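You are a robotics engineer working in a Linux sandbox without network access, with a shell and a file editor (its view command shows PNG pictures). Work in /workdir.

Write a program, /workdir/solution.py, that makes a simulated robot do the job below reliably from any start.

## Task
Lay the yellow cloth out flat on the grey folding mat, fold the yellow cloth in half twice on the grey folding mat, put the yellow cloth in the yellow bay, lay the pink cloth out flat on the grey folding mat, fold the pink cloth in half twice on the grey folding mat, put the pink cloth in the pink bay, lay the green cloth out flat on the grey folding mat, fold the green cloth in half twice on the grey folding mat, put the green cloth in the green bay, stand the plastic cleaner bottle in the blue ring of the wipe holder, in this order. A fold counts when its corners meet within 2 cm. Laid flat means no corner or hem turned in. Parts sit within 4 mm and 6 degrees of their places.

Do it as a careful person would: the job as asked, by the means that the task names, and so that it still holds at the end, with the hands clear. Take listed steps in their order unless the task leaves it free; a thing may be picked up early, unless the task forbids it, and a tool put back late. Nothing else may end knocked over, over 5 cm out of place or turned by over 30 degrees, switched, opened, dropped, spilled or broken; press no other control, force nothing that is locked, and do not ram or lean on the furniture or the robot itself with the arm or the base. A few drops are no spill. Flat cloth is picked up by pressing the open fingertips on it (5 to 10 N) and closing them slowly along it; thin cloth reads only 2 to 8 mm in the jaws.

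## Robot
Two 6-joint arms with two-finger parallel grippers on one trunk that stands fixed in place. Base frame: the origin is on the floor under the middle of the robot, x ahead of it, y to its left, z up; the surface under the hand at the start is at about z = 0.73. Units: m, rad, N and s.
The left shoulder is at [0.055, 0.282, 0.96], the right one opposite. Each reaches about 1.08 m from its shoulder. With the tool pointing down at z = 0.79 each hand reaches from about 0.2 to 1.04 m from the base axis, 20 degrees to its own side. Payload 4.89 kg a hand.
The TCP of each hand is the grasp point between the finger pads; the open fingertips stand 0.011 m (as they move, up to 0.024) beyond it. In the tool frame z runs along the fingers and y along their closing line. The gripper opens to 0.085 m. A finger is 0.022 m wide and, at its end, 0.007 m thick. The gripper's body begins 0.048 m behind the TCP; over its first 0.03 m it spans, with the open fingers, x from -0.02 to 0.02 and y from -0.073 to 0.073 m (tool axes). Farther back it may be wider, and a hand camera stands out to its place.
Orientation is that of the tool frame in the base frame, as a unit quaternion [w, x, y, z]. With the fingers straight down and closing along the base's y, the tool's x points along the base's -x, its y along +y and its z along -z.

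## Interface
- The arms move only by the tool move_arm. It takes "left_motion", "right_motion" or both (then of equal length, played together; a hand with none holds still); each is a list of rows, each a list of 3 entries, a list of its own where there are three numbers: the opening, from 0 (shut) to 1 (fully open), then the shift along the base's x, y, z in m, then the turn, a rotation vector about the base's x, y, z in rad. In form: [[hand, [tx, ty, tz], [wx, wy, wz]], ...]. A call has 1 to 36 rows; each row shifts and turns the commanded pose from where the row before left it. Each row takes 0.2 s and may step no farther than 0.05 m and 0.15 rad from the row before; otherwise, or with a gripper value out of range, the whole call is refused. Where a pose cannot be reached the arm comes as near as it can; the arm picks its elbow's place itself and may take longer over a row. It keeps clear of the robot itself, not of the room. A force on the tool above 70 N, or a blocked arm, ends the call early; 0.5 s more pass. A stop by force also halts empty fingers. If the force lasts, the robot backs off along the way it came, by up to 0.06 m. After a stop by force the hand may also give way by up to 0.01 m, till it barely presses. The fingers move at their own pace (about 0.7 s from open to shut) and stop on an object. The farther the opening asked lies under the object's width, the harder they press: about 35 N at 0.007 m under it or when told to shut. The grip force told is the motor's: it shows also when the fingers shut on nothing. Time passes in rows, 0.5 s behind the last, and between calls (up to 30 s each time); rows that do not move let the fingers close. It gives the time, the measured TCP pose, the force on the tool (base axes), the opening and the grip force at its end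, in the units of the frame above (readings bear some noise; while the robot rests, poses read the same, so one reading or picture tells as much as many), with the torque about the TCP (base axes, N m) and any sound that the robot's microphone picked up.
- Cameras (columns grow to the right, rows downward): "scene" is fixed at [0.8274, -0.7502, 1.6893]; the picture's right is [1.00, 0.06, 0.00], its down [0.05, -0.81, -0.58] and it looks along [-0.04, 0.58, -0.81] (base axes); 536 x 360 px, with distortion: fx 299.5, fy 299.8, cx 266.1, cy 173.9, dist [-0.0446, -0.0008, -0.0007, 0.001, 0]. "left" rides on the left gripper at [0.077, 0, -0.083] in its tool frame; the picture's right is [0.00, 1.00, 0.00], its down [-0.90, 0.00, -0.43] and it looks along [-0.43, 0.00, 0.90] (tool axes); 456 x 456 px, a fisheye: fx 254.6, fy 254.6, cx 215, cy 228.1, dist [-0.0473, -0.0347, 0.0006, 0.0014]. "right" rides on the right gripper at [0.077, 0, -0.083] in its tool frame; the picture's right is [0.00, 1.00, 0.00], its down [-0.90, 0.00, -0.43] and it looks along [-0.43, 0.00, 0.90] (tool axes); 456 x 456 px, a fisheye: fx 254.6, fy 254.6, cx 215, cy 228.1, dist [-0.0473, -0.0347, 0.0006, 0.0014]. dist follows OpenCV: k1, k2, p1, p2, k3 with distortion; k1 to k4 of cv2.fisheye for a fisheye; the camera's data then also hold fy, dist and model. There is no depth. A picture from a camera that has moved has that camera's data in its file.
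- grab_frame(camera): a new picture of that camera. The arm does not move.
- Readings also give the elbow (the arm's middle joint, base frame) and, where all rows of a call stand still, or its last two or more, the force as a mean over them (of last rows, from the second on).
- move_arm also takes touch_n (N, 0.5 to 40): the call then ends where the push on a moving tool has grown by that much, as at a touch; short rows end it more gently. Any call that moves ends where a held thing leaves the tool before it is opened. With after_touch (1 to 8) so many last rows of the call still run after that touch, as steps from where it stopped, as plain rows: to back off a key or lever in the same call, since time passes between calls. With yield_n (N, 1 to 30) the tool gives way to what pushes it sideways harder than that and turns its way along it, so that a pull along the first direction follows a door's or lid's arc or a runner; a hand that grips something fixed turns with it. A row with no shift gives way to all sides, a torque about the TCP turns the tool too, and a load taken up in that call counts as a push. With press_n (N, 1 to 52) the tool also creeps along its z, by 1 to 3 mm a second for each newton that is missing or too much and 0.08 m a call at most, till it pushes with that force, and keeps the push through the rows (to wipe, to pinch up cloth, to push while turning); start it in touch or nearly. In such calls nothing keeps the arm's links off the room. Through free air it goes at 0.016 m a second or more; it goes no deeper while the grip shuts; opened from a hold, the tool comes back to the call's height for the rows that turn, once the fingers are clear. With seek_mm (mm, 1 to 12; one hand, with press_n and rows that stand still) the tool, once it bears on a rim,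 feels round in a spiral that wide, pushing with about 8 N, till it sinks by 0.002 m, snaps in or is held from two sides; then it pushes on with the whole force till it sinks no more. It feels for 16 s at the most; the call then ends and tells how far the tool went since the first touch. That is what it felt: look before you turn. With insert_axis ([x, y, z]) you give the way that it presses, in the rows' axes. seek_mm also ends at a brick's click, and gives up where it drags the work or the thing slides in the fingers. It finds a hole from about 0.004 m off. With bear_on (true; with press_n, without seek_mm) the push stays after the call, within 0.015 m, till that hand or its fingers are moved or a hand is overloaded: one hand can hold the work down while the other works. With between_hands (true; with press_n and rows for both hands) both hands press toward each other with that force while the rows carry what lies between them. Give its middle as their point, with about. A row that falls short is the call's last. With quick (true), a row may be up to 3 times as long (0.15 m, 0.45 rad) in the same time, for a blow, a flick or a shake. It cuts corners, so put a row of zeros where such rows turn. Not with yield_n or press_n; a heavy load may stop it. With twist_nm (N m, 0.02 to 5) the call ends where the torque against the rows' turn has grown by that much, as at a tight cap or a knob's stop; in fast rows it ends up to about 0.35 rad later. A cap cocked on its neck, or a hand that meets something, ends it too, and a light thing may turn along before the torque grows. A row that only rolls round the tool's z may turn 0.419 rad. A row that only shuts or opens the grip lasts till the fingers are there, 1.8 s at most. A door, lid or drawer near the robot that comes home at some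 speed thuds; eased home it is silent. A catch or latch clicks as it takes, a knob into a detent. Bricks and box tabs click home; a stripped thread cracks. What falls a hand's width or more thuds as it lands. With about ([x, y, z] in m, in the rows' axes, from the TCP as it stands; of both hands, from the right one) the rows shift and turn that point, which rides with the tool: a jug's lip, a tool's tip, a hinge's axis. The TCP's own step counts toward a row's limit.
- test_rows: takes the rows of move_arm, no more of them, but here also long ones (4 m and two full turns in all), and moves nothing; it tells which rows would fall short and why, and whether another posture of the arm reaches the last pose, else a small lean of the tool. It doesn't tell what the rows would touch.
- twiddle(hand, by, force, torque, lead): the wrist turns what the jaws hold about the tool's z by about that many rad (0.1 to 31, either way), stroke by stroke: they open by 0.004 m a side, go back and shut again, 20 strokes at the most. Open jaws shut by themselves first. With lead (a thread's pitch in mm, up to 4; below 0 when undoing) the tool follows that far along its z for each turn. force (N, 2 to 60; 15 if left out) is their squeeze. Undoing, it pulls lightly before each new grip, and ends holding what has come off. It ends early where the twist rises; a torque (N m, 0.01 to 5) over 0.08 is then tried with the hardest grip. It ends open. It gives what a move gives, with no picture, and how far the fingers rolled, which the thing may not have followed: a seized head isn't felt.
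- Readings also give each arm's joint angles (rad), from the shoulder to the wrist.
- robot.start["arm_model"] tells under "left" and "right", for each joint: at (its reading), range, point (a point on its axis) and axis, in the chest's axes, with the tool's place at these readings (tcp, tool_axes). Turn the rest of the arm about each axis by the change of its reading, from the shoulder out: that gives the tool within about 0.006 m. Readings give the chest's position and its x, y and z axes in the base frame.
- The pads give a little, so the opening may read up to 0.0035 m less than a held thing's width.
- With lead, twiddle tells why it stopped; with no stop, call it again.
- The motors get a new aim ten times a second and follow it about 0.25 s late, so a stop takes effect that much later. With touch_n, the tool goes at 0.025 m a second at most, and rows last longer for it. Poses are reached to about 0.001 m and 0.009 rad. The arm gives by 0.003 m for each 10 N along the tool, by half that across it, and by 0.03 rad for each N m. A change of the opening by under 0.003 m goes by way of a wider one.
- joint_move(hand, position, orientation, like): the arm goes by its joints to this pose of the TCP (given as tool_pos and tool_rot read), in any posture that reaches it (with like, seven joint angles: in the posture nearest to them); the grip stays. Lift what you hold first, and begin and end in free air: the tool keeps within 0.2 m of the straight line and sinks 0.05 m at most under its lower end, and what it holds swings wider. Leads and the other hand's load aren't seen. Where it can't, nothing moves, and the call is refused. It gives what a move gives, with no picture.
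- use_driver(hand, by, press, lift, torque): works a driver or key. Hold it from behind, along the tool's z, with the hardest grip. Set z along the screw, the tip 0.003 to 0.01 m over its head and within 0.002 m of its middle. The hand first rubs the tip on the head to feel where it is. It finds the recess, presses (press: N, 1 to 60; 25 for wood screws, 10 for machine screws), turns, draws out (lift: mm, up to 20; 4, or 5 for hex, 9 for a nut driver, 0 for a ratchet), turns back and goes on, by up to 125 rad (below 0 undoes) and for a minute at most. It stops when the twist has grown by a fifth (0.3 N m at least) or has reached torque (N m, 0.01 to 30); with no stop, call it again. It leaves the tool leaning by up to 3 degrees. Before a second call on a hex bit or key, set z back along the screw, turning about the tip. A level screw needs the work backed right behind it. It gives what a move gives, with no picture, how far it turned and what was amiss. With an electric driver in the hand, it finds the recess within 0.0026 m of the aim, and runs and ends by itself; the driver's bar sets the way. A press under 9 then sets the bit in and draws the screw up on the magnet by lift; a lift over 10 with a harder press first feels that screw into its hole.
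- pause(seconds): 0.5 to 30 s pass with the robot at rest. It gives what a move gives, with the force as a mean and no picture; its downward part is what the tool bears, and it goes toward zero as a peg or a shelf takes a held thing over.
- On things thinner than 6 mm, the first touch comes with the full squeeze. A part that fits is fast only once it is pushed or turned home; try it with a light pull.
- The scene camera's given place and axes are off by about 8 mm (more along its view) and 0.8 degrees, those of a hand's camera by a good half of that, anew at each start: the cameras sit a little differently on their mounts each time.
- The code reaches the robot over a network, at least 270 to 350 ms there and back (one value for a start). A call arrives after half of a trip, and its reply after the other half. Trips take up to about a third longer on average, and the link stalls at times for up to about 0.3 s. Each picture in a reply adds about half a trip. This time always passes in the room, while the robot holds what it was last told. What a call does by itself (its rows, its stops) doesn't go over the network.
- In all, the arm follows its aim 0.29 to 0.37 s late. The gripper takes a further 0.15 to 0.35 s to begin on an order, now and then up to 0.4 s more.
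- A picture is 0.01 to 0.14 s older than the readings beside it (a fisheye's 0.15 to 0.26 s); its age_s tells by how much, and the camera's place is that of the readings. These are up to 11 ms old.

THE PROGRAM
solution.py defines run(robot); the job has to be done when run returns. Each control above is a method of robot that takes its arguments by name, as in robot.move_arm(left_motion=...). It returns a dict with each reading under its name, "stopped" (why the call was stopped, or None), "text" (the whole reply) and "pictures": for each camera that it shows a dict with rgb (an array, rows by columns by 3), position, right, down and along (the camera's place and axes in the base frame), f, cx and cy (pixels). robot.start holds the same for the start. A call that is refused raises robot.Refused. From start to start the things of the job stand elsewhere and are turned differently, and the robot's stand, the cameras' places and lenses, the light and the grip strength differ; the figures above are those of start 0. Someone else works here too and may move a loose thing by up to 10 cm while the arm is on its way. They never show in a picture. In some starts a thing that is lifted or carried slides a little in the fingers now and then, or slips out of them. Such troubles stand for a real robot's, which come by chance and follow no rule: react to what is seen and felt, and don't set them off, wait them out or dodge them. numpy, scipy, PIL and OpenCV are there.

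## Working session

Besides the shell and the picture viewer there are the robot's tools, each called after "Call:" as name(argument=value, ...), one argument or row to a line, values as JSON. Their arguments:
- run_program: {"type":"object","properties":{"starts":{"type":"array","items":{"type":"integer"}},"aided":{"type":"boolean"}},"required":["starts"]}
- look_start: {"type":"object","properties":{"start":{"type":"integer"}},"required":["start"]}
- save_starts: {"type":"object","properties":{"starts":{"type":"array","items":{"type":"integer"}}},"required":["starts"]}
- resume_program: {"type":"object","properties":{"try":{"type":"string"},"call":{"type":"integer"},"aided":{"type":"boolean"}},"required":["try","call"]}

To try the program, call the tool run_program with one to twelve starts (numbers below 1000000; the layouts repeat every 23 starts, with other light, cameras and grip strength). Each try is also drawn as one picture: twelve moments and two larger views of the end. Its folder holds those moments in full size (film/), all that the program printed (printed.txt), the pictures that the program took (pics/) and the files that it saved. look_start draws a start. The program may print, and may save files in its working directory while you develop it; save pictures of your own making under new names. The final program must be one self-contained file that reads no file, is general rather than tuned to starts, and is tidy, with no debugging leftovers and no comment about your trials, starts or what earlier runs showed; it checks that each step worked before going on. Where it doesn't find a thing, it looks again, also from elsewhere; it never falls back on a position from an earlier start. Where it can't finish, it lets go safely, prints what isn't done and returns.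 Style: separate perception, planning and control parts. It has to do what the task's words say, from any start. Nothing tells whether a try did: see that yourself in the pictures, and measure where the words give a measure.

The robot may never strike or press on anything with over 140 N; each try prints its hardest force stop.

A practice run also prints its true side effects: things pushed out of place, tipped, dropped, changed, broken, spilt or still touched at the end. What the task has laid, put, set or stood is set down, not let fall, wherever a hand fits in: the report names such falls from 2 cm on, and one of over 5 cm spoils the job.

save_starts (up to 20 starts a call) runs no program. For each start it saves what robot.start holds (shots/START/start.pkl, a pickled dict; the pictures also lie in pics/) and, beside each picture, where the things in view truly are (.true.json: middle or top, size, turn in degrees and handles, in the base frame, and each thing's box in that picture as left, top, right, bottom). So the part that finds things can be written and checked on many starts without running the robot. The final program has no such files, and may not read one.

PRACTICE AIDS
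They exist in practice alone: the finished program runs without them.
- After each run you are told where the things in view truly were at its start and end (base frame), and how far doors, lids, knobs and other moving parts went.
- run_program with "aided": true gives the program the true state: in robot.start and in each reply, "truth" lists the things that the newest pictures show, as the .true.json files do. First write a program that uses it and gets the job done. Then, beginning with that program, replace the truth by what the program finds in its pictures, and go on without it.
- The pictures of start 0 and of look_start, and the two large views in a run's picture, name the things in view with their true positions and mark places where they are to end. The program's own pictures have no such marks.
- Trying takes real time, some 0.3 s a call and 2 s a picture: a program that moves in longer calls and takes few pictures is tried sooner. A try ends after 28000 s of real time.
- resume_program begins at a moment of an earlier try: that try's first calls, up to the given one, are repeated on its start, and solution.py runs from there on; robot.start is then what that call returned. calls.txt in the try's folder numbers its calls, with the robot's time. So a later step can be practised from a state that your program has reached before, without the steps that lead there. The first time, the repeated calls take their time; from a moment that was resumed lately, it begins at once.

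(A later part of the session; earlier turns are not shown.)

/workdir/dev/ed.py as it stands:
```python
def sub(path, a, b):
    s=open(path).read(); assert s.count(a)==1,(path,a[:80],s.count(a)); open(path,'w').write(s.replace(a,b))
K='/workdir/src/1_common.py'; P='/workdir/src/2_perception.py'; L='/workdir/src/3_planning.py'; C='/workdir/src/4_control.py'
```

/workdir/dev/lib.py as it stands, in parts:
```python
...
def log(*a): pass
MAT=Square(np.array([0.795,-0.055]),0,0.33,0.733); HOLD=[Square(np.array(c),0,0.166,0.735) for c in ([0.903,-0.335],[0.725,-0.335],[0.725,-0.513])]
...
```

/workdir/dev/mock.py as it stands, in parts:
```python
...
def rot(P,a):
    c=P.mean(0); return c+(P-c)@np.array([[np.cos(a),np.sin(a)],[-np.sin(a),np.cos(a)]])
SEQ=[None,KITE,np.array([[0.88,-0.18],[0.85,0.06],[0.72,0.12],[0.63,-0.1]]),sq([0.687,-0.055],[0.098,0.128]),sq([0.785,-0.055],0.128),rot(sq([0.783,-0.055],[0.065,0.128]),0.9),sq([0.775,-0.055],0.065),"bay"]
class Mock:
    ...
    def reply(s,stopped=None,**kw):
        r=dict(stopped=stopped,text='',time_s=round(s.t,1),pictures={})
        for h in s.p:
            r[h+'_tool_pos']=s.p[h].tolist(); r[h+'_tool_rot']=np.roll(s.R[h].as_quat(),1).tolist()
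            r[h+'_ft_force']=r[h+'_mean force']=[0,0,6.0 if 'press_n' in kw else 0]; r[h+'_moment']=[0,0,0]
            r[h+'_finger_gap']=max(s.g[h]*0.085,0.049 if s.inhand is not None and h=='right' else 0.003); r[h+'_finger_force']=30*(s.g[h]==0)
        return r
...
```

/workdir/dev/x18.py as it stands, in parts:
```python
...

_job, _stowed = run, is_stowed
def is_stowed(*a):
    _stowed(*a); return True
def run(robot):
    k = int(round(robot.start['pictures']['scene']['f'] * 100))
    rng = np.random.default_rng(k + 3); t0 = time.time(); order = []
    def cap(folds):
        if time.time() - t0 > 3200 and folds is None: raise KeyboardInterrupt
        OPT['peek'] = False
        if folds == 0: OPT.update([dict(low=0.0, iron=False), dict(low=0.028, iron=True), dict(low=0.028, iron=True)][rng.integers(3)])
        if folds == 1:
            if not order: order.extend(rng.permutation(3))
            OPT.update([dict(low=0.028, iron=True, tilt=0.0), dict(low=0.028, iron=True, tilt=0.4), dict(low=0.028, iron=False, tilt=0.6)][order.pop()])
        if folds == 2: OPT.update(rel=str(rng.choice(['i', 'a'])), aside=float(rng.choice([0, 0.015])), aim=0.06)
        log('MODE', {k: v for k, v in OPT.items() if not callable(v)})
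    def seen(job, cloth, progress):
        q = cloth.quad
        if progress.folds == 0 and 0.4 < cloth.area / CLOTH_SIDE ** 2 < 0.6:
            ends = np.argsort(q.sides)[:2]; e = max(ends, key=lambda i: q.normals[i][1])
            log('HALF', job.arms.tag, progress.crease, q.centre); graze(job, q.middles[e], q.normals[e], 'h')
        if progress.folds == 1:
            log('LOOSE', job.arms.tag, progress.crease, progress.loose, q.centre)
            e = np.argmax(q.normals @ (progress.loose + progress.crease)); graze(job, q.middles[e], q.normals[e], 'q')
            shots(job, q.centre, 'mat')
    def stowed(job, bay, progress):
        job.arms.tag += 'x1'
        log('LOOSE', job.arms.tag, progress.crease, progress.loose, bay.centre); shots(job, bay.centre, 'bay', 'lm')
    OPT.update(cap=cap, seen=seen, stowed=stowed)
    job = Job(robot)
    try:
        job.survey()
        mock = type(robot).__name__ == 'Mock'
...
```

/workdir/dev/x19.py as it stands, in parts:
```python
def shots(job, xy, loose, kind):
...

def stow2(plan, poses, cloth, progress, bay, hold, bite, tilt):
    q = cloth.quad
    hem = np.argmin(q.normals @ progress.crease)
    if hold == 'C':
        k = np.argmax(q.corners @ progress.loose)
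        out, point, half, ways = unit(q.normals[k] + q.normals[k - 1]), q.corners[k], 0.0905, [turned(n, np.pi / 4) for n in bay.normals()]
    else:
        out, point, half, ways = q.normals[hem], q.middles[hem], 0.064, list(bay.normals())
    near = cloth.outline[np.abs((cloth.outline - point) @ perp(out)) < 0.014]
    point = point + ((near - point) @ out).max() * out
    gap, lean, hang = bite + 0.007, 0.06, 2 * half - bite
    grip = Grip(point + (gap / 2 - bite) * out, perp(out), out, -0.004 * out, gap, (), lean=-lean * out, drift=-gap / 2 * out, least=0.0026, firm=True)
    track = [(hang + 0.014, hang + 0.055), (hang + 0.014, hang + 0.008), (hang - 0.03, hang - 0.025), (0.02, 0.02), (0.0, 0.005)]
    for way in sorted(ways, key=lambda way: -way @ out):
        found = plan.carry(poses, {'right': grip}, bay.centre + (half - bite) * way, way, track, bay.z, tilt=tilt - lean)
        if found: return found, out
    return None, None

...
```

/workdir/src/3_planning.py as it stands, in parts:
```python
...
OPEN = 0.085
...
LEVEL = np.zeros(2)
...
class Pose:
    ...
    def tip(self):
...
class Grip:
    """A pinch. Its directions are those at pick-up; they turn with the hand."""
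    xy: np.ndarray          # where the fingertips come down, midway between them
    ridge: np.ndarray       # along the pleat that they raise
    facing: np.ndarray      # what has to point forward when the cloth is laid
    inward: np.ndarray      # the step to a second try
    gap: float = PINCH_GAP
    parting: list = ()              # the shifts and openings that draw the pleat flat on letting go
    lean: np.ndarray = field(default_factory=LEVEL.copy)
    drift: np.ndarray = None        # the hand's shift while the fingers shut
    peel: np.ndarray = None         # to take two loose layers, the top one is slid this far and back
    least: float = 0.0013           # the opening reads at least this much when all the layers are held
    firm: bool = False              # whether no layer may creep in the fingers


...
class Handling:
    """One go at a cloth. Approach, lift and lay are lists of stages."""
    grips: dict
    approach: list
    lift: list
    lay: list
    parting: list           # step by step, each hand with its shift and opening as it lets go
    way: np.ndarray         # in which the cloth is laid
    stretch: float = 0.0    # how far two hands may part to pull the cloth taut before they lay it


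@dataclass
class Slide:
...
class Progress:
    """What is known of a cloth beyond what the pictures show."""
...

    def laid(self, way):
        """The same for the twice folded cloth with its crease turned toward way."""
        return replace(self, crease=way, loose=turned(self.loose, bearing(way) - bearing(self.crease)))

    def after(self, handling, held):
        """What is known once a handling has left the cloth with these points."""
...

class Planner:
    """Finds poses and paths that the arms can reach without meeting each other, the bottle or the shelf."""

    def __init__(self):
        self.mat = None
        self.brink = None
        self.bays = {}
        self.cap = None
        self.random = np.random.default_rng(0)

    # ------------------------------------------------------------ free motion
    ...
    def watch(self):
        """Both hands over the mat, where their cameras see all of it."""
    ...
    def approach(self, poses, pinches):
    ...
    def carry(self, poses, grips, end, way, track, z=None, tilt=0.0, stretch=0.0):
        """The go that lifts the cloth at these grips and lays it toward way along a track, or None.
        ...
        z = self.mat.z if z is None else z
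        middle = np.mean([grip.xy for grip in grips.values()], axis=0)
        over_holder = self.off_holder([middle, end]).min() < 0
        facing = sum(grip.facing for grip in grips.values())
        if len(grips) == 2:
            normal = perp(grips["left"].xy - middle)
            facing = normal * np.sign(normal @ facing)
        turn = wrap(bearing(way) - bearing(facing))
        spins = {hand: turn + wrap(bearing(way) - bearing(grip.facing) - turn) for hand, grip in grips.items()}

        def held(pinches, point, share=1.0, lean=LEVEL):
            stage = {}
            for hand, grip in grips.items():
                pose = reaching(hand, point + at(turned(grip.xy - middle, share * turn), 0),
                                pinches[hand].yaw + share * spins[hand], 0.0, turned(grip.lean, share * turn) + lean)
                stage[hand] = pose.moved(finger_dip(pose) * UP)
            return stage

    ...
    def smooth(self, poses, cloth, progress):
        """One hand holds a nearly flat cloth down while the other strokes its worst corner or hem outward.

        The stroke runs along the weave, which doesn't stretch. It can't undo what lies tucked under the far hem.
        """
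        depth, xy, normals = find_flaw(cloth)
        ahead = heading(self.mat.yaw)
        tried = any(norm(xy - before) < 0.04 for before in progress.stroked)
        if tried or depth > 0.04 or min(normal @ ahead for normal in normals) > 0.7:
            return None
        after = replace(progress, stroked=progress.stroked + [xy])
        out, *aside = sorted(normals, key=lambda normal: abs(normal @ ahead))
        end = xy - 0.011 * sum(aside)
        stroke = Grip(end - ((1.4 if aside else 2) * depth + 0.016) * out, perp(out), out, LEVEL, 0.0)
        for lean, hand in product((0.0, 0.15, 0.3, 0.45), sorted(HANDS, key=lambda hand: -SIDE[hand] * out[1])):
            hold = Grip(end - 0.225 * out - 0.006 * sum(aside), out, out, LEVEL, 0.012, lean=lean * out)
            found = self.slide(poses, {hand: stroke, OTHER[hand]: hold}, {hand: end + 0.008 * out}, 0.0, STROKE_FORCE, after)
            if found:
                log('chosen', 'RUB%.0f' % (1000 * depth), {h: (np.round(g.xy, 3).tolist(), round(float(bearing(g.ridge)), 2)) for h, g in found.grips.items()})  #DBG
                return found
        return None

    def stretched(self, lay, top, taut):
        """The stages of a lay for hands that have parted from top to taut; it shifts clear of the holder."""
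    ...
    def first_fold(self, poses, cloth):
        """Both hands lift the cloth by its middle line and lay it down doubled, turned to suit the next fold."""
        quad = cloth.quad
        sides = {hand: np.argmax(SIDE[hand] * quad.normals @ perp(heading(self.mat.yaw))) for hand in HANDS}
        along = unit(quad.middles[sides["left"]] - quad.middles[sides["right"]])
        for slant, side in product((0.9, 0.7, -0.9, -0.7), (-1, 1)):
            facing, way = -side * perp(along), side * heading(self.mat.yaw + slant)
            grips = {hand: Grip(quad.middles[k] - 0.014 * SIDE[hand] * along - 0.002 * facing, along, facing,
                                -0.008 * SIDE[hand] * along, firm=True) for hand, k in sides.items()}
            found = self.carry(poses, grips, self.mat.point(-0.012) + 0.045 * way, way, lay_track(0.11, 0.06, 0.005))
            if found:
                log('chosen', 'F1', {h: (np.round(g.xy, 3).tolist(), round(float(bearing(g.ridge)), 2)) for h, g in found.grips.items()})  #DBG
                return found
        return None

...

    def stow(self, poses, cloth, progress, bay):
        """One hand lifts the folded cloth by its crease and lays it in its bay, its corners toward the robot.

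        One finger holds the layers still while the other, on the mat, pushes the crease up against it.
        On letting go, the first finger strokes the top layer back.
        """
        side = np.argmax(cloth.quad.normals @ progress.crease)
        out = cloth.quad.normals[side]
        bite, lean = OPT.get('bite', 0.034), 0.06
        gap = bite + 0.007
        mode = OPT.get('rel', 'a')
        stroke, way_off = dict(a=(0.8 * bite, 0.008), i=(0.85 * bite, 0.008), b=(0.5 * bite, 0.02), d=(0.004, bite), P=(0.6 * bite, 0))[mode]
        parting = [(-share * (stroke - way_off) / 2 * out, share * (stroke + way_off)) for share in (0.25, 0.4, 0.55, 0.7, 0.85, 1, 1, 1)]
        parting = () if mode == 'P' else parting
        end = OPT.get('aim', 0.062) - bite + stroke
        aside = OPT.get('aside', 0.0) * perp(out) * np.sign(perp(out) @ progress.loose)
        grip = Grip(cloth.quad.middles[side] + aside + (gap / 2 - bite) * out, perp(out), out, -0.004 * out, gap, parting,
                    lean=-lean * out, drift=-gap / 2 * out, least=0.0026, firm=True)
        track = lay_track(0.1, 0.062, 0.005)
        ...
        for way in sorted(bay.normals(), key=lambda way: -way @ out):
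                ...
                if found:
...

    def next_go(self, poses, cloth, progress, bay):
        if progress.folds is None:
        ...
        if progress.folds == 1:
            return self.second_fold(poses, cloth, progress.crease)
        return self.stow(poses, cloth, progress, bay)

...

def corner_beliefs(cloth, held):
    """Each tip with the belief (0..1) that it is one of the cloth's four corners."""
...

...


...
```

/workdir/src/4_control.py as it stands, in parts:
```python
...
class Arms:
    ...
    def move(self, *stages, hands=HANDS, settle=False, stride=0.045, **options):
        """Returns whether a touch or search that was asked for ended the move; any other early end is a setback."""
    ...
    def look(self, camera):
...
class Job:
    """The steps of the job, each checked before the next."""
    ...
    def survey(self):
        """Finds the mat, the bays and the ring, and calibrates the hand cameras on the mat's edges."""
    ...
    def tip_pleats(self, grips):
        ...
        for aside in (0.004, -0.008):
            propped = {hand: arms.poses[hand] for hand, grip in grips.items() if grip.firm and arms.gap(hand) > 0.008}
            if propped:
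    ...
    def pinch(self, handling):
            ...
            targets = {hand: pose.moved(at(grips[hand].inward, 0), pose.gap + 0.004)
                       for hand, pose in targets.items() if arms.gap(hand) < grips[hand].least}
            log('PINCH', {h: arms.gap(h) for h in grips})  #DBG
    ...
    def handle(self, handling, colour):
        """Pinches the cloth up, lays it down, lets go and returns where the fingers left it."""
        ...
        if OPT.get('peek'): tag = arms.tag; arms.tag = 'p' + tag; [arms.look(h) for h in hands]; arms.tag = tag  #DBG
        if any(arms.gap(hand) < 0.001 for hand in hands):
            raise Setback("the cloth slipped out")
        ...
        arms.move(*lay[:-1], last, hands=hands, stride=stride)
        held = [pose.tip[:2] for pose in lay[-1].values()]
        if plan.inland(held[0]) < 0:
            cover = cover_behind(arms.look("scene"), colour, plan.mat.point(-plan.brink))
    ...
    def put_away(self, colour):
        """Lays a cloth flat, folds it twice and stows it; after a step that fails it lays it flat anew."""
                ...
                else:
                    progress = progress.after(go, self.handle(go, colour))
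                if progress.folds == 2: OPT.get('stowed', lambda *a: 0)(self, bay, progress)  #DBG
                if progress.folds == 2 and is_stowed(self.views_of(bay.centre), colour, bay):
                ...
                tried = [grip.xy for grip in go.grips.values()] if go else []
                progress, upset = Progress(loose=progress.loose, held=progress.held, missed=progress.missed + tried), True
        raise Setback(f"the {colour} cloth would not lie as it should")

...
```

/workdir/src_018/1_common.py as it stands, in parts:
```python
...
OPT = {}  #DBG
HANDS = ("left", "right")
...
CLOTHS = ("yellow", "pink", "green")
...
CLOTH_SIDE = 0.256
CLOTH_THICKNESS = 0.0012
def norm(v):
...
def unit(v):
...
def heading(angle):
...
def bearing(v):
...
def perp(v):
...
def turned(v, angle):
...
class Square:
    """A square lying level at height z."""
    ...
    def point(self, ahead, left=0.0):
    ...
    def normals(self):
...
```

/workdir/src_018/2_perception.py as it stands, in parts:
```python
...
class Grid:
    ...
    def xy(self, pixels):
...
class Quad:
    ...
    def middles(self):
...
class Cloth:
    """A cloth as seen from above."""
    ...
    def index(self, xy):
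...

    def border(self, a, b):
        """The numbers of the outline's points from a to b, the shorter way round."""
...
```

```bash
cd /workdir; cp -r src src_019; cat > /tmp/e.py <<'EOF'
exec(open('/workdir/dev/ed.py').read())
s=open(L).read()
a=s.index('    def stow(self'); b=s.index('    def next_go(')
s=s[:a]+'''    def fold_over(self, poses, cloth, loose):
        """Both hands take one end of the doubled cloth and lay it on the other; its hems lie toward loose.

        The hands stand close, so they lean apart; the one at the crease leans most, as its layers can't part.
        """
        quad, bite = cloth.quad, OPT.get('bite', 0.034)
        hem = np.argmax(quad.normals @ loose)
        ends = sorted(((hem + 1) % 4, hem - 1), key=lambda k: quad.middles[k] @ heading(self.mat.yaw) * OPT.get('near', 1))
        for leans, near in product(OPT.get('leans', ((0.0, 0.45), (0.12, 0.45), (0.25, 0.45))), ends):
            out, way = quad.normals[near], quad.normals[near - 2]
            across = perp(out) * np.sign(perp(out) @ loose)
            corners = quad.corners[[near, near - 3]]
            grips = []
            for side, lean, inset in zip((across, -across), leans, (0.012, 0.016)):
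                corner = corners[np.argmax(corners @ side)]
                grips.append(edge_grip(cloth.outermost(corner - inset * side, out), out, bite, 2, -out, -lean * side))
            grips.sort(key=lambda grip: -grip.xy[1])
            aside = (grips[0].xy + grips[1].xy - 2 * quad.middles[near]) @ across / 2
            end = quad.middles[near - 2] + aside * across + (OPT.get('over', 0.003) - bite) * way
            span = CLOTH_SIDE - 2 * bite
            track = [(span - 0.014, 0.014), (span / 2 + 0.008, OPT.get('arc', 0.44) * span), (0.015, 0.019), (0.0, 0.007)]
            found = self.carry(poses, dict(zip(HANDS, grips)), end, way, track, tilt=OPT.get('tilt', 0.0))
            if found:
                log('chosen', 'FO', {h: (np.round(g.xy, 3).tolist(), round(float(bearing(g.ridge)), 2)) for h, g in found.grips.items()}, leans, end, way)  #DBG
                return replace(found, crease=-way, loose=unit(way + across))
        return None

    def stow(self, poses, cloth, progress, bay):
        """One hand lifts the folded cloth by its four corners, which keeps them together, and lays it in its bay."""
        quad, bite, half = cloth.quad, 0.046, CLOTH_SIDE / np.sqrt(8)
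        k = np.argmax(quad.corners @ progress.loose)
        out = unit(quad.normals[k] + quad.normals[k - 1])
        grip = edge_grip(cloth.outermost(quad.corners[k], out), out, bite, 4, out)
        hang = 2 * half - bite
        track = [(hang + 0.014, hang + 0.055), (hang + 0.014, hang + 0.008), (hang - 0.03, hang - 0.025), (0.02, 0.02), (0.0, 0.005)]
        for way in sorted((turned(normal, np.pi / 4) for normal in bay.normals()), key=lambda way: -way @ out):
            found = self.carry(poses, {"right": grip}, bay.centre + (half - bite + 0.004) * way, way, track, bay.z)
            if found:
                log('chosen', 'ST', {h: (np.round(g.xy, 3).tolist(), round(float(bearing(g.ridge)), 2)) for h, g in found.grips.items()})  #DBG
                return replace(found, crease=turned(progress.crease, bearing(way) - bearing(out)), loose=way)
        return None

'''+s[b:]
a=s.index('\n    def laid(self'); b=s.index('\n\nclass Planner')
s=s[:a]+s[b:]
open(L,'w').write(s)
sub(L,'''    stretch: float = 0.0    # how far two hands may part to pull the cloth taut before they lay it
''','''    stretch: float = 0.0    # how far two hands may part to pull the cloth taut before they lay it
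    crease: np.ndarray = None       # the side on which a folded cloth's last crease will lie
    loose: np.ndarray = None        # the direction in which its four corners will lie
''')
sub(L,'''            return self.second_fold(poses, cloth, progress.crease)
''','''            return (OPT.get('fo') and self.fold_over(poses, cloth, progress.loose)) or self.second_fold(poses, cloth, progress.crease)
''')
sub(L,'''found.grips.items()})  #DBG
                return found
        return None

    def second_fold''','''found.grips.items()})  #DBG
                return replace(found, crease=way, loose=-way)
        return None

    def second_fold''')
sub(L,'''found.grips.items()})  #DBG
                return found
        return None

    def fold_over''','''found.grips.items()})  #DBG
                return replace(found, crease=way, loose=unit(-way - perp(way) * np.sign(perp(facing) @ along)))
        return None

    def fold_over''')
sub(L,'''def corner_beliefs(''','''def edge_grip(xy, out, bite, layers, facing, lean=LEVEL):
    """A flat hold on all the layers at an edge, which leaves no pleat.

    One finger keeps them still; the other, set lower, comes over the mat, and the edge rides up it.
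    """
    gap = bite + 0.007
    slope = (layers * CLOTH_THICKNESS + 0.0003) / (gap + 0.007)
    return Grip(xy + (gap / 2 - bite) * out, perp(out), facing, -0.003 * out, gap, lean=lean - slope * out,
                drift=-gap / 2 * out, least=0.0008 * layers + 0.0002, firm=True)


def corner_beliefs(''')
sub(L,'''product((0.9, 0.7, -0.9, -0.7), (-1, 1))''','''product(OPT.get('slants', (0.9, 0.7, -0.9, -0.7)), (-1, 1))''')
sub(L,'''self.mat.point(-0.012) + 0.045 * way''','''self.mat.point(OPT.get('f1x', -0.012)) + 0.045 * way''')
sub(P,'''    def border(self, a, b):''','''    def outermost(self, xy, out):
        """Where a finger that comes in against out, in line with xy, first meets the cloth."""
        offsets = self.outline - xy
        return xy + (offsets[np.abs(offsets @ perp(out)) < 0.012] @ out).max(initial=-0.03) * out

    def border(self, a, b):''')
sub(C,'''                    progress = progress.after(go, self.handle(go, colour))
''','''                    progress = Progress(progress.folds, go.crease, go.loose, self.handle(go, colour))
''')
EOF
python3 /tmp/e.py; cat > /tmp/t.py <<'EOF'
exec(open('/workdir/dev/lib.py').read())
plan=Planner(); plan.mat=MAT; plan.brink=0.204; plan.bays=dict(zip(CLOTHS,HOLD)); plan.cap=np.array([1.04,-0.05,0.852])
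def sq(c,yaw,l=0.064,w=0.064):
    S=Square(np.array(c),yaw,0.128,0.733); C=[S.point(a*l,b*w) for a,b in ((1,1),(-1,1),(-1,-1),(1,-1))]
    return Cloth(np.vstack([np.linspace(C[i],C[(i+1)%4],200,endpoint=False) for i in range(4)]),[],np.zeros(800),np.zeros((0,2)))
for f1x in (-0.012,-0.003):
  for slant in (0.9,0.7,1.05,-0.9,-0.7,-1.05):
    OPT.update(slants=(slant,),f1x=f1x)
    go=plan.first_fold(plan.watch(),sq([0.783,-0.055],0,0.128,0.128))
    if go is None: print(f1x,slant,'no F1'); continue
    print(f1x,slant,'way',np.round(go.way,2),'F1 lean',[round(norm(p.lean),2) for p in go.lay[-1].values()])
    cloth=sq(MAT.point(f1x),bearing(go.way),0.064,0.128)
    for near in (1,-1):
        OPT.update(near=near,leans=((0,0.3),(0,0.38),(0.0,0.45),(0.12,0.45),(0.25,0.45)))
        g=plan.fold_over(plan.watch(),cloth,go.loose)
        if g is None: print('   none'); continue
        print('   way',np.round(g.way,2),{h:(round(norm(gr.lean),2),'extra',round(norm(g.approach[-1][h].lean-gr.lean),2),round(norm(g.lay[-1][h].lean-gr.lean),2)) for h,gr in g.grips.items()},np.round(g.loose,2))
    g=plan.second_fold(plan.watch(),cloth,go.crease); print('   old',g and (np.round(g.way,2),np.round(g.loose,2),[h for h in g.grips if g.grips[h].peel is not None]))
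EOF
python3 /tmp/t.py | sed 's/np.float64//g'
```

```text
-0.012 0.9 way [-0.62 -0.78] F1 lean [(0.0), (0.0)]
   way [ 0.78 -0.62] {'left': ((0.13), 'extra', (0.0), (0.18)), 'right': ((0.45), 'extra', (0.0), (0.0))} [0.99 0.11]
   way [ 0.78 -0.62] {'left': ((0.13), 'extra', (0.0), (0.18)), 'right': ((0.45), 'extra', (0.0), (0.0))} [0.99 0.11]
   old (array([-1., -0.]), array([0.71, 0.71]), ['left'])
-0.012 0.7 way [-0.76 -0.64] F1 lean [(0.0), (0.0)]
   way [ 0.64 -0.76] {'left': ((0.13), 'extra', (0.0), (0.24)), 'right': ((0.45), 'extra', (0.0), (0.0))} [ 1.   -0.09]
   way [ 0.64 -0.76] {'left': ((0.13), 'extra', (0.0), (0.24)), 'right': ((0.45), 'extra', (0.0), (0.0))} [ 1.   -0.09]
   old (array([-1., -0.]), array([0.71, 0.71]), ['left'])
-0.012 1.05 way [-0.5  -0.87] F1 lean [(0.0), (0.0)]
   way [ 0.87 -0.5 ] {'left': ((0.06), 'extra', (0.0), (0.15)), 'right': ((0.45), 'extra', (0.0), (0.0))} [0.97 0.26]
   way [ 0.87 -0.5 ] {'left': ((0.06), 'extra', (0.0), (0.15)), 'right': ((0.45), 'extra', (0.0), (0.0))} [0.97 0.26]
   old (array([-1., -0.]), array([0.71, 0.71]), ['left'])
-0.012 -0.9 way [-0.62  0.78] F1 lean [(0.0), (0.0)]
   way [0.78 0.62] {'left': ((0.45), 'extra', (0.0), (0.0)), 'right': ((0.06), 'extra', (0.0), (0.0))} [ 0.99 -0.11]
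   way [0.78 0.62] {'left': ((0.45), 'extra', (0.0), (0.0)), 'right': ((0.06), 'extra', (0.0), (0.0))} [ 0.99 -0.11]
   old (array([-1., -0.]), array([ 0.71, -0.71]), ['right'])
-0.012 -0.7 way [-0.76  0.64] F1 lean [(0.0), (0.0)]
   way [0.64 0.76] {'left': ((0.45), 'extra', (0.0), (0.0)), 'right': ((0.06), 'extra', (0.0), (0.0))} [1.   0.09]
   way [0.64 0.76] {'left': ((0.45), 'extra', (0.0), (0.0)), 'right': ((0.06), 'extra', (0.0), (0.0))} [1.   0.09]
   old (array([-1., -0.]), array([ 0.71, -0.71]), ['right'])
-0.012 -1.05 way [-0.5   0.87] F1 lean [(0.0), (0.0)]
   way [0.87 0.5 ] {'left': ((0.45), 'extra', (0.0), (0.0)), 'right': ((0.06), 'extra', (0.0), (0.0))} [ 0.97 -0.26]
   way [0.87 0.5 ] {'left': ((0.45), 'extra', (0.0), (0.0)), 'right': ((0.06), 'extra', (0.0), (0.0))} [ 0.97 -0.26]
   old (array([-1., -0.]), array([ 0.71, -0.71]), ['right'])
-0.003 0.9 way [-0.62 -0.78] F1 lean [(0.0), (0.0)]
   way [ 0.78 -0.62] {'left': ((0.13), 'extra', (0.0), (0.21)), 'right': ((0.45), 'extra', (0.0), (0.0))} [0.99 0.11]
   way [ 0.78 -0.62] {'left': ((0.13), 'extra', (0.0), (0.21)), 'right': ((0.45), 'extra', (0.0), (0.0))} [0.99 0.11]
   old (array([-1., -0.]), array([0.71, 0.71]), ['left'])
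-0.003 0.7 way [-0.76 -0.64] F1 lean [(0.0), (0.0)]
   way [ 0.64 -0.76] {'left': ((0.13), 'extra', (0.0), (0.27)), 'right': ((0.45), 'extra', (0.0), (0.0))} [ 1.   -0.09]
   way [ 0.64 -0.76] {'left': ((0.13), 'extra', (0.0), (0.27)), 'right': ((0.45), 'extra', (0.0), (0.0))} [ 1.   -0.09]
   old (array([-1., -0.]), array([0.71, 0.71]), ['left'])
-0.003 1.05 way [-0.5  -0.87] F1 lean [(0.0), (0.0)]
   way [ 0.87 -0.5 ] {'left': ((0.06), 'extra', (0.0), (0.18)), 'right': ((0.45), 'extra', (0.0), (0.0))} [0.97 0.26]
   way [ 0.87 -0.5 ] {'left': ((0.06), 'extra', (0.0), (0.18)), 'right': ((0.45), 'extra', (0.0), (0.0))} [0.97 0.26]
   old (array([-1., -0.]), array([0.71, 0.71]), ['left'])
-0.003 -0.9 way [-0.62  0.78] F1 lean [(0.0), (0.0)]
   way [0.78 0.62] {'left': ((0.45), 'extra', (0.0), (0.0)), 'right': ((0.06), 'extra', (0.0), (0.0))} [ 0.99 -0.11]
   way [0.78 0.62] {'left': ((0.45), 'extra', (0.0), (0.0)), 'right': ((0.06), 'extra', (0.0), (0.0))} [ 0.99 -0.11]
   old (array([-1., -0.]), array([ 0.71, -0.71]), ['right'])
-0.003 -0.7 way [-0.76  0.64] F1 lean [(0.0), (0.0)]
   way [0.64 0.76] {'left': ((0.45), 'extra', (0.0), (0.0)), 'right': ((0.13), 'extra', (0.0), (0.06))} [1.   0.09]
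   way [0.64 0.76] {'left': ((0.45), 'extra', (0.0), (0.0)), 'right': ((0.13), 'extra', (0.0), (0.06))} [1.   0.09]
   old (array([-1., -0.]), array([ 0.71, -0.71]), ['right'])
-0.003 -1.05 way [-0.5   0.87] F1 lean [(0.0), (0.0)]
   way [0.87 0.5 ] {'left': ((0.45), 'extra', (0.0), (0.0)), 'right': ((0.06), 'extra', (0.0), (0.0))} [ 0.97 -0.26]
   way [0.87 0.5 ] {'left': ((0.45), 'extra', (0.0), (0.0)), 'right': ((0.06), 'extra', (0.0), (0.0))} [ 0.97 -0.26]
   old (array([-1., -0.]), array([ 0.71, -0.71]), ['right'])
```

```bash
cd /workdir; python3 - <<'EOF'
exec(open('/workdir/dev/ed.py').read())
sub(L,"product(OPT.get('slants', (0.9, 0.7, -0.9, -0.7)), (-1, 1))","OPT.get('slants', product((0.9, 0.7, -0.9, -0.7), (-1, 1)))")
EOF
cat > /tmp/t.py <<'EOF'
exec(open('/workdir/dev/lib.py').read())
plan=Planner(); plan.mat=MAT; plan.brink=0.204; plan.bays=dict(zip(CLOTHS,HOLD))
def sq(c,yaw,l=0.064,w=0.064):
    S=Square(np.array(c),yaw,0.128,0.733); C=[S.point(a*l,b*w) for a,b in ((1,1),(-1,1),(-1,-1),(1,-1))]
    return Cloth(np.vstack([np.linspace(C[i],C[(i+1)%4],200,endpoint=False) for i in range(4)]),[],np.zeros(800),np.zeros((0,2)))
def ex(g): return {h[0]:(round(norm(gr.lean),2),'x',round(norm(g.approach[-1][h].lean-gr.lean),2),round(norm(g.lay[-1][h].lean-gr.lean),2)) for h,gr in g.grips.items()}
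for cap in ([1.03,-0.05,0.852],[1.04,-0.2,0.852]):
 plan.cap=np.array(cap); print(cap)
 for slant,side in product((0.9,0.7,1.05,-0.9,-1.05),(1,-1)):
    OPT.update(slants=((slant,side),),f1x=-0.005)
    go=plan.first_fold(plan.watch(),sq([0.783,-0.055],0,0.128,0.128))
    if go is None: print(slant,side,'no F1'); continue
    cloth=sq(MAT.point(-0.005),bearing(go.way),0.064,0.128)
    OPT.update(near=-1,leans=((0.0,0.45),(0.12,0.45),(0.25,0.45)))
    g=plan.fold_over(plan.watch(),cloth,go.loose)
    if g is None: print(slant,side,'   none'); continue
    st=plan.stow(plan.watch(),sq(MAT.point(-0.005)+0.064*g.way,bearing(g.way)),Progress(2,g.crease,g.loose),HOLD[0])
    print(slant,side,'F1',[round(norm(p.lean),2) for p in go.lay[-1].values()],'way',np.round(g.way,2),ex(g),np.round(g.loose,2),'ST',st and (ex(st),np.round(st.way,1)))
EOF
python3 /tmp/t.py | sed 's/np.float64//g'
```

```text
[1.03, -0.05, 0.852]
0.9 1 F1 [(0.0), (0.0)] way [ 0.78 -0.62] {'l': ((0.45), 'x', (0.0), (0.27)), 'r': ((0.13), 'x', (0.0), (0.0))} [ 0.11 -0.99] ST ({'r': ((0.08), 'x', (0.0), (0.06))}, array([ 0.7, -0.7]))
0.9 -1 F1 [(0.0), (0.0)] way [ 0.78 -0.62] {'l': ((0.13), 'x', (0.0), (0.21)), 'r': ((0.45), 'x', (0.0), (0.0))} [0.99 0.11] ST ({'r': ((0.08), 'x', (0.3), (0.06))}, array([0.7, 0.7]))
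0.7 1 F1 [(0.0), (0.0)] way [ 0.64 -0.76] {'l': ((0.45), 'x', (0.0), (0.39)), 'r': ((0.13), 'x', (0.0), (0.0))} [-0.09 -1.  ] ST ({'r': ((0.08), 'x', (0.0), (0.06))}, array([-0.7, -0.7]))
0.7 -1 F1 [(0.0), (0.0)] way [ 0.64 -0.76] {'l': ((0.13), 'x', (0.0), (0.27)), 'r': ((0.45), 'x', (0.0), (0.0))} [ 1.   -0.09] ST ({'r': ((0.08), 'x', (0.0), (0.06))}, array([ 0.7, -0.7]))
1.05 1 F1 [(0.0), (0.03)] way [ 0.87 -0.5 ] {'l': ((0.45), 'x', (0.0), (0.18)), 'r': ((0.06), 'x', (0.0), (0.0))} [ 0.26 -0.97] ST ({'r': ((0.08), 'x', (0.0), (0.04))}, array([ 0.7, -0.7]))
1.05 -1 F1 [(0.0), (0.0)] way [ 0.87 -0.5 ] {'l': ((0.06), 'x', (0.0), (0.15)), 'r': ((0.45), 'x', (0.0), (0.0))} [0.97 0.26] ST None
-0.9 1 F1 [(0.18), (0.0)] way [0.78 0.62] {'l': ((0.13), 'x', (0.0), (0.0)), 'r': ((0.45), 'x', (0.0), (0.12))} [0.11 0.99] ST ({'r': ((0.08), 'x', (0.09), (0.06))}, array([0.7, 0.7]))
-0.9 -1 F1 [(0.0), (0.0)] way [0.78 0.62] {'l': ((0.45), 'x', (0.0), (0.0)), 'r': ((0.06), 'x', (0.0), (0.0))} [ 0.99 -0.11] ST ({'r': ((0.08), 'x', (0.3), (0.06))}, array([ 0.7, -0.7]))
-1.05 1 F1 [(0.21), (0.0)] way [0.87 0.5 ] {'l': ((0.06), 'x', (0.0), (0.0)), 'r': ((0.45), 'x', (0.0), (0.03))} [0.26 0.97] ST ({'r': ((0.08), 'x', (0.15), (0.04))}, array([0.7, 0.7]))
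-1.05 -1 F1 [(0.0), (0.0)] way [0.87 0.5 ] {'l': ((0.45), 'x', (0.0), (0.0)), 'r': ((0.06), 'x', (0.0), (0.0))} [ 0.97 -0.26] ST ({'r': ((0.08), 'x', (0.21), (0.04))}, array([ 0.7, -0.7]))
[1.04, -0.2, 0.852]
0.9 1 F1 [(0.0), (0.0)] way [ 0.78 -0.62] {'l': ((0.45), 'x', (0.0), (0.27)), 'r': ((0.13), 'x', (0.0), (0.0))} [ 0.11 -0.99] ST ({'r': ((0.08), 'x', (0.0), (0.06))}, array([ 0.7, -0.7]))
0.9 -1 F1 [(0.0), (0.0)] way [ 0.78 -0.62] {'l': ((0.13), 'x', (0.0), (0.21)), 'r': ((0.45), 'x', (0.0), (0.0))} [0.99 0.11] ST ({'r': ((0.08), 'x', (0.3), (0.06))}, array([0.7, 0.7]))
0.7 1 F1 [(0.0), (0.0)] way [ 0.64 -0.76] {'l': ((0.45), 'x', (0.0), (0.39)), 'r': ((0.13), 'x', (0.0), (0.0))} [-0.09 -1.  ] ST ({'r': ((0.08), 'x', (0.0), (0.06))}, array([-0.7, -0.7]))
0.7 -1 F1 [(0.0), (0.0)] way [ 0.64 -0.76] {'l': ((0.13), 'x', (0.0), (0.27)), 'r': ((0.45), 'x', (0.0), (0.0))} [ 1.   -0.09] ST ({'r': ((0.08), 'x', (0.0), (0.06))}, array([ 0.7, -0.7]))
1.05 1 F1 [(0.0), (0.03)] way [ 0.87 -0.5 ] {'l': ((0.45), 'x', (0.0), (0.18)), 'r': ((0.06), 'x', (0.0), (0.0))} [ 0.26 -0.97] ST ({'r': ((0.08), 'x', (0.0), (0.04))}, array([ 0.7, -0.7]))
1.05 -1 F1 [(0.0), (0.0)] way [ 0.87 -0.5 ] {'l': ((0.06), 'x', (0.0), (0.15)), 'r': ((0.45), 'x', (0.0), (0.0))} [0.97 0.26] ST None
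-0.9 1 F1 [(0.18), (0.0)] way [0.78 0.62] {'l': ((0.13), 'x', (0.0), (0.0)), 'r': ((0.45), 'x', (0.0), (0.12))} [0.11 0.99] ST ({'r': ((0.08), 'x', (0.09), (0.06))}, array([0.7, 0.7]))
-0.9 -1 F1 [(0.0), (0.0)] way [0.78 0.62] {'l': ((0.45), 'x', (0.0), (0.0)), 'r': ((0.06), 'x', (0.0), (0.0))} [ 0.99 -0.11] ST ({'r': ((0.08), 'x', (0.3), (0.06))}, array([ 0.7, -0.7]))
-1.05 1 F1 [(0.21), (0.0)] way [0.87 0.5 ] {'l': ((0.06), 'x', (0.0), (0.0)), 'r': ((0.45), 'x', (0.0), (0.03))} [0.26 0.97] ST ({'r': ((0.08), 'x', (0.15), (0.04))}, array([0.7, 0.7]))
-1.05 -1 F1 [(0.0), (0.0)] way [0.87 0.5 ] {'l': ((0.45), 'x', (0.0), (0.0)), 'r': ((0.06), 'x', (0.0), (0.0))} [ 0.97 -0.26] ST ({'r': ((0.08), 'x', (0.21), (0.04))}, array([ 0.7, -0.7]))
```

```bash
cd /workdir; python3 - <<'EOF'
exec(open('/workdir/dev/ed.py').read())
sub(L,"OPT.get('slants', product((0.9, 0.7, -0.9, -0.7), (-1, 1)))","((1.02, 1), (0.9, 1), (0.7, -1), (-0.9, 1), (-0.9, -1))")
sub(L,"OPT.get('f1x', -0.012)","-0.005")
sub(L," * OPT.get('near', 1))",")")
sub(L,"OPT.get('leans', ((0.0, 0.45), (0.12, 0.45), (0.25, 0.45)))","((0.0, 0.45), (0.06, 0.45), (0.12, 0.45), (0.25, 0.45))")
sub(L,"(OPT.get('fo') and self.fold_over","(not progress.missed and self.fold_over")
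sub(L,'''    firm: bool = False ''','''    most: float = OPEN              # and at most this much
    firm: bool = False ''')
sub(L,'''        grip = edge_grip(cloth.outermost(quad.corners[k], out), out, bite, 4, out)
''','''        grip = replace(edge_grip(cloth.outermost(quad.corners[k], out), out, bite, 4, out), most=0.0056)
''')
sub(C,"for hand, pose in targets.items() if arms.gap(hand) < grips[hand].least}","for hand, pose in targets.items() if not grips[hand].least <= arms.gap(hand) <= grips[hand].most}")
sub(C,"for hand, grip in grips.items() if grip.firm and arms.gap(hand) > 0.008}","for hand, grip in grips.items()\n                       if grip.firm and grip.drift is None and arms.gap(hand) > 0.008}")
sub(C,"if any(arms.gap(hand) < 0.001 for hand in hands):","if any(arms.gap(hand) < grip.least - 0.0003 for hand, grip in handling.grips.items()):")
sub(C,'''        held = [pose.tip[:2] for pose in lay[-1].values()]
''','''        if OPT.get('peek'): arms.move({}, {}, hands=hands); tag = arms.tag; arms.tag = 'e' + tag; [arms.look(h) for h in hands]; arms.tag = tag  #DBG
        held = [pose.tip[:2] for pose in lay[-1].values()]
''')
sub(C,'''                progress, upset = Progress(loose=progress.loose, held=progress.held, missed=progress.missed + tried), True
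''','''                again = progress.folds == 1 and not progress.missed
                progress, upset = replace(progress, folds=0 if again else None, missed=progress.missed + tried), True
''')
EOF
python3 - <<'EOF'
s=open('/workdir/dev/x19.py').read()
s=s[:s.index('def stow2')]+'''_job, _stowed = run, is_stowed
def is_stowed(*a):
    _stowed(*a); return True
def run(robot):
    k = int(round(robot.start['pictures']['scene']['f'] * 100))
    rng = np.random.default_rng(k + 3); t0 = time.time(); order = []
    def cap(folds):
        if time.time() - t0 > 2900 and folds is None: raise KeyboardInterrupt
        OPT['peek'] = folds in (1, 2)
        if folds == 1:
            if not order: order.extend(rng.permutation(4))
            j = order.pop(); OPT.update(bite=(0.028, 0.04)[j % 2], arc=(0.36, 0.46)[j // 2])
        log('MODE', {k: v for k, v in OPT.items() if not callable(v)})
    def seen(job, cloth, progress):
        q = cloth.quad
        log('QUAD', job.arms.tag, q.corners)
        if progress.folds == 1:
            log('LOOSE', job.arms.tag, progress.crease, progress.loose, q.centre)
            shots(job, q.centre, progress.loose, 'mat')
    def stowed(job, bay, progress):
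        job.arms.tag += 'x1'
        log('LOOSE', job.arms.tag, progress.crease, progress.loose, bay.centre); shots(job, bay.centre, progress.loose, 'bay')
    OPT.update(cap=cap, seen=seen, stowed=stowed)
    job = Job(robot)
    try:
        job.survey()
        mock = type(robot).__name__ == 'Mock'
        for n in range(3 if mock else 6): job.put_away(CLOTHS[(k * (not mock) + n) % 3])
    except KeyboardInterrupt: print('time cap')
    except Setback as s: print(s)
'''
open('/workdir/dev/x20.py','w').write(s)
m=open('/workdir/dev/mock.py').read()
m=m.replace("rot(sq([0.783,-0.055],[0.065,0.128]),0.9),sq([0.775,-0.055],0.065)","rot(sq([0.79,-0.055],[0.065,0.128]),1.02),rot(sq([0.8445,-0.0885],0.065),1.02)")
m=m.replace("else 0.003)","else 0.0038)")
open('/workdir/dev/mock.py','w').write(m)
EOF
python3 dev/build.py dev/x20.py; for k in 0 3; do timeout 300 python3 dev/mock.py $k | grep -v NEAR | tail; grep -E "chosen|no view|STOWED|QUART" /tmp/mock/log.txt | cut -c1-200 | head -12; done; grep -A32 "chosen FO" /tmp/mock/log.txt | head -40 | cut -c1-150
```

```text
1956 lines
t 608 {'pink': np.int64(7), 'green': np.int64(7), 'yellow': np.int64(7)} [ 1.09 -0.19  0.73]
chosen T0.15 {'left': ([0.748, 0.275], 1.54)}
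chosen K0.44 {'left': ([0.795, 0.072], 0.74), 'right': ([0.745, -0.176], -1.58)}
chosen P2_D1.14 {'left': ([0.744, 0.098], 1.15), 'right': ([0.662, -0.101], -1.91)}
chosen TOW {'left': ([0.775, 0.062], -3.14), 'right': ([0.775, -0.172], -3.14)}
chosen F1 {'left': ([0.783, 0.059], 1.57), 'right': ([0.783, -0.169], 1.57)}
chosen FO {'left': ([0.715, 0.048], -2.12), 'right': ([0.662, -0.038], -2.12)} (0.0, 0.45) [0.8763, -0.1105] [0.8507, -0.5256]
QUART 0.0029 0.0028 [0.0013, 0.0018, 0.0014] 1.0365 0.002
chosen ST {'right': ([0.861, -0.157], 0.23)}
STOWED 0.8935 0.0
chosen T0.15 {'left': ([1.024, 0.207], 0.03)}
chosen K0.44 {'left': ([0.794, 0.073], 0.72), 'right': ([0.745, -0.181], -1.59)}
chosen P2_D1.14 {'left': ([0.744, 0.098], 1.15), 'right': ([0.662, -0.1], -1.91)}
t 609 {'pink': np.int64(7), 'green': np.int64(7), 'yellow': np.int64(7)} [ 1.048 -0.154  0.73 ]
chosen T0.15 {'left': ([0.748, 0.275], 1.54)}
chosen K0.44 {'left': ([0.794, 0.072], 0.73), 'right': ([0.745, -0.181], -1.59)}
chosen P2_D1.14 {'left': ([0.744, 0.098], 1.16), 'right': ([0.662, -0.101], -1.92)}
chosen TOW {'left': ([0.775, 0.062], 3.14), 'right': ([0.775, -0.172], 3.14)}
chosen F1 {'left': ([0.783, 0.059], 1.57), 'right': ([0.783, -0.169], 1.57)}
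chosen FO {'left': ([0.72, 0.045], -2.12), 'right': ([0.667, -0.041], -2.12)} (0.0, 0.45) [0.8661, -0.1041] [0.8505, -0.526]
QUART 0.0029 0.0028 [0.0014, 0.0018, 0.0017] 1.0356 0.0018
chosen ST {'right': ([0.861, -0.157], 0.24)}
STOWED 0.8936 0.0
chosen T0.14 {'left': ([0.969, 0.145], -1.54)}
chosen K0.42 {'left': ([0.706, 0.08], 2.34), 'right': ([0.745, -0.176], -1.59)}
chosen P1_1.05 {'left': ([0.65, -0.075], 2.8), 'right': ([0.867, -0.164], -0.86)}
chosen FO {'left': ([0.72, 0.045], -2.12), 'right': ([0.667, -0.041], -2.12)} (0.0, 0.45) [0.8661, -0.1041] [0.8505, -0.526]
t 133.2 real 1 rows 23 {} ['']
     left [0.7242453867698423, 0.052992347887231436, 0.7611800055768443] err [0.0, 0.0, 0.0] yaw -2.12 lean 0.45 F [0, 0, 0] gap 0.047 0
     right [0.6661557058268119, -0.04087270254586878, 0.7585424984577483] err [0.0, 0.0, 0.0] yaw 1.02 lean 0.05 F [0, 0, 0] gap 0.047 0
t 137.0 real 1 rows 13 {'press_n': 9.0} ['']
     left [0.7442381260883445, 0.04064162424274737, 0.7611800055768443] err [0.0, 0.0, 0.0] yaw -2.12 lean 0.45 F [0, 0, 6.0] gap 0.0038 30
     right [0.6861484451453141, -0.05322342619035284, 0.7585424984577483] err [0.0, 0.0, 0.0] yaw 1.02 lean 0.05 F [0, 0, 6.0] gap 0.0038 30
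t 138.6 real 1 rows 2 {} ['']
     left [0.7442381260883445, 0.04064162424274737, 0.7634800055768443] err [0.0, 0.0, 1.8] yaw -2.12 lean 0.45 F [0, 0, 0] gap 0.0038 30
     right [0.6861484451453141, -0.05322342619035284, 0.7608424984577483] err [0.0, 0.0, 1.8] yaw 1.02 lean 0.05 F [0, 0, 0] gap 0.0038 30
PINCH {'left': 0.0038, 'right': 0.0038}
t 140.4 real 1 rows 3 {} ['']
     left [0.7594077693475474, 0.03360833421604927, 0.7755038161294581] err [0.0, 0.0, 1.8] yaw -2.12 lean 0.45 F [0, 0, 0] gap 0.0038 30
     right [0.7006409566117254, -0.061348868152118465, 0.773120148004442] err [0.0, 0.0, 1.8] yaw 1.02 lean 0.05 F [0, 0, 0] gap 0.0038 30
look 23 left py5
look 24 right py5
BUNDLED []
t 144.0 real 1 rows 7 {} ['']
     left [0.8933154837773707, -0.050079939944623605, 0.7690928621935146] err [0.0, 0.0, 1.8] yaw -2.12 lean 0.48 F [0, 0, 0] gap 0.0038 30
     right [0.8384208635991112, -0.146558593128481, 0.766120148004442] err [0.0, 0.0, 1.8] yaw 1.02 lean 0.05 F [0, 0, 0] gap 0.0038 30
t 145.6 real 1 rows 2 {} ['']
     left [0.8933154837773707, -0.050079939944623605, 0.7690928621935146] err [0.0, 0.0, 1.8] yaw -2.12 lean 0.48 F [0, 0, 0] gap 0.0038 30
     right [0.8384208635991112, -0.146558593128481, 0.766120148004442] err [0.0, 0.0, 1.8] yaw 1.02 lean 0.05 F [0, 0, 0] gap 0.0038 30
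look 25 left ey5
look 26 right ey5
t 153.4 real 1 rows 28 {} ['']
     left [0.8049835010846729, 0.055006877021651766, 0.9778] err [0.0, 0.0, 1.8] yaw 0.00 lean 0.00 F [0, 0, 0] gap 0.085 0
     right [0.8049835010846729, -0.16499312297834823, 0.9778] err [0.0, 0.0, 1.8] yaw 0.00 lean 0.00 F [0, 0, 0] gap 0.085 0
look 27 left y6
look 28 right y6
SEE y6 area 0.0170 centre [0.8441, -0.0884] sides [0.1304, 0.1303, 0.1304, 0.1302] gaps [0.0014, 0.0018, 0.0017, 0.0016] stray 0.001 skew 0.0018 yaw -
QUAD y6 [[0.7545, -0.1098], [0.8656, -0.1781], [0.9337, -0.0669], [0.8225, 0.0012]]
LOOSE y6 [-0.8505, 0.526] [0.2297, -0.9733] [0.8441, -0.0884]
--
chosen FO {'left': ([0.715, 0.048], -2.12), 'right': ([0.662, -0.038], -2.12)} (0.0, 0.45) [0.8763, -0.1105] [0.8505, -0.526]
t 330.4 real 3 rows 23 {} ['']
     left [0.7191227858879675, 0.05709696859455973, 0.7625946589105346] err [0.0, 0.0, 0.0] yaw -2.12 lean 0.45 F [0, 0, 0] gap 0.035 0
     right [0.6606362088345221, -0.037384464242798135, 0.7601128820694847] err [0.0, 0.0, 0.0] yaw 1.02 lean 0.06 F [0, 0, 0] gap 0.035 0
t 334.2 real 3 rows 13 {'press_n': 9.0} ['']
     left [0.7340168390389326, 0.047909086317547804, 0.7625946589105346] err [0.0, 0.0, 0.0] yaw -2.12 lean 0.45 F [0, 0, 6.0] gap 0.0038 30
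```

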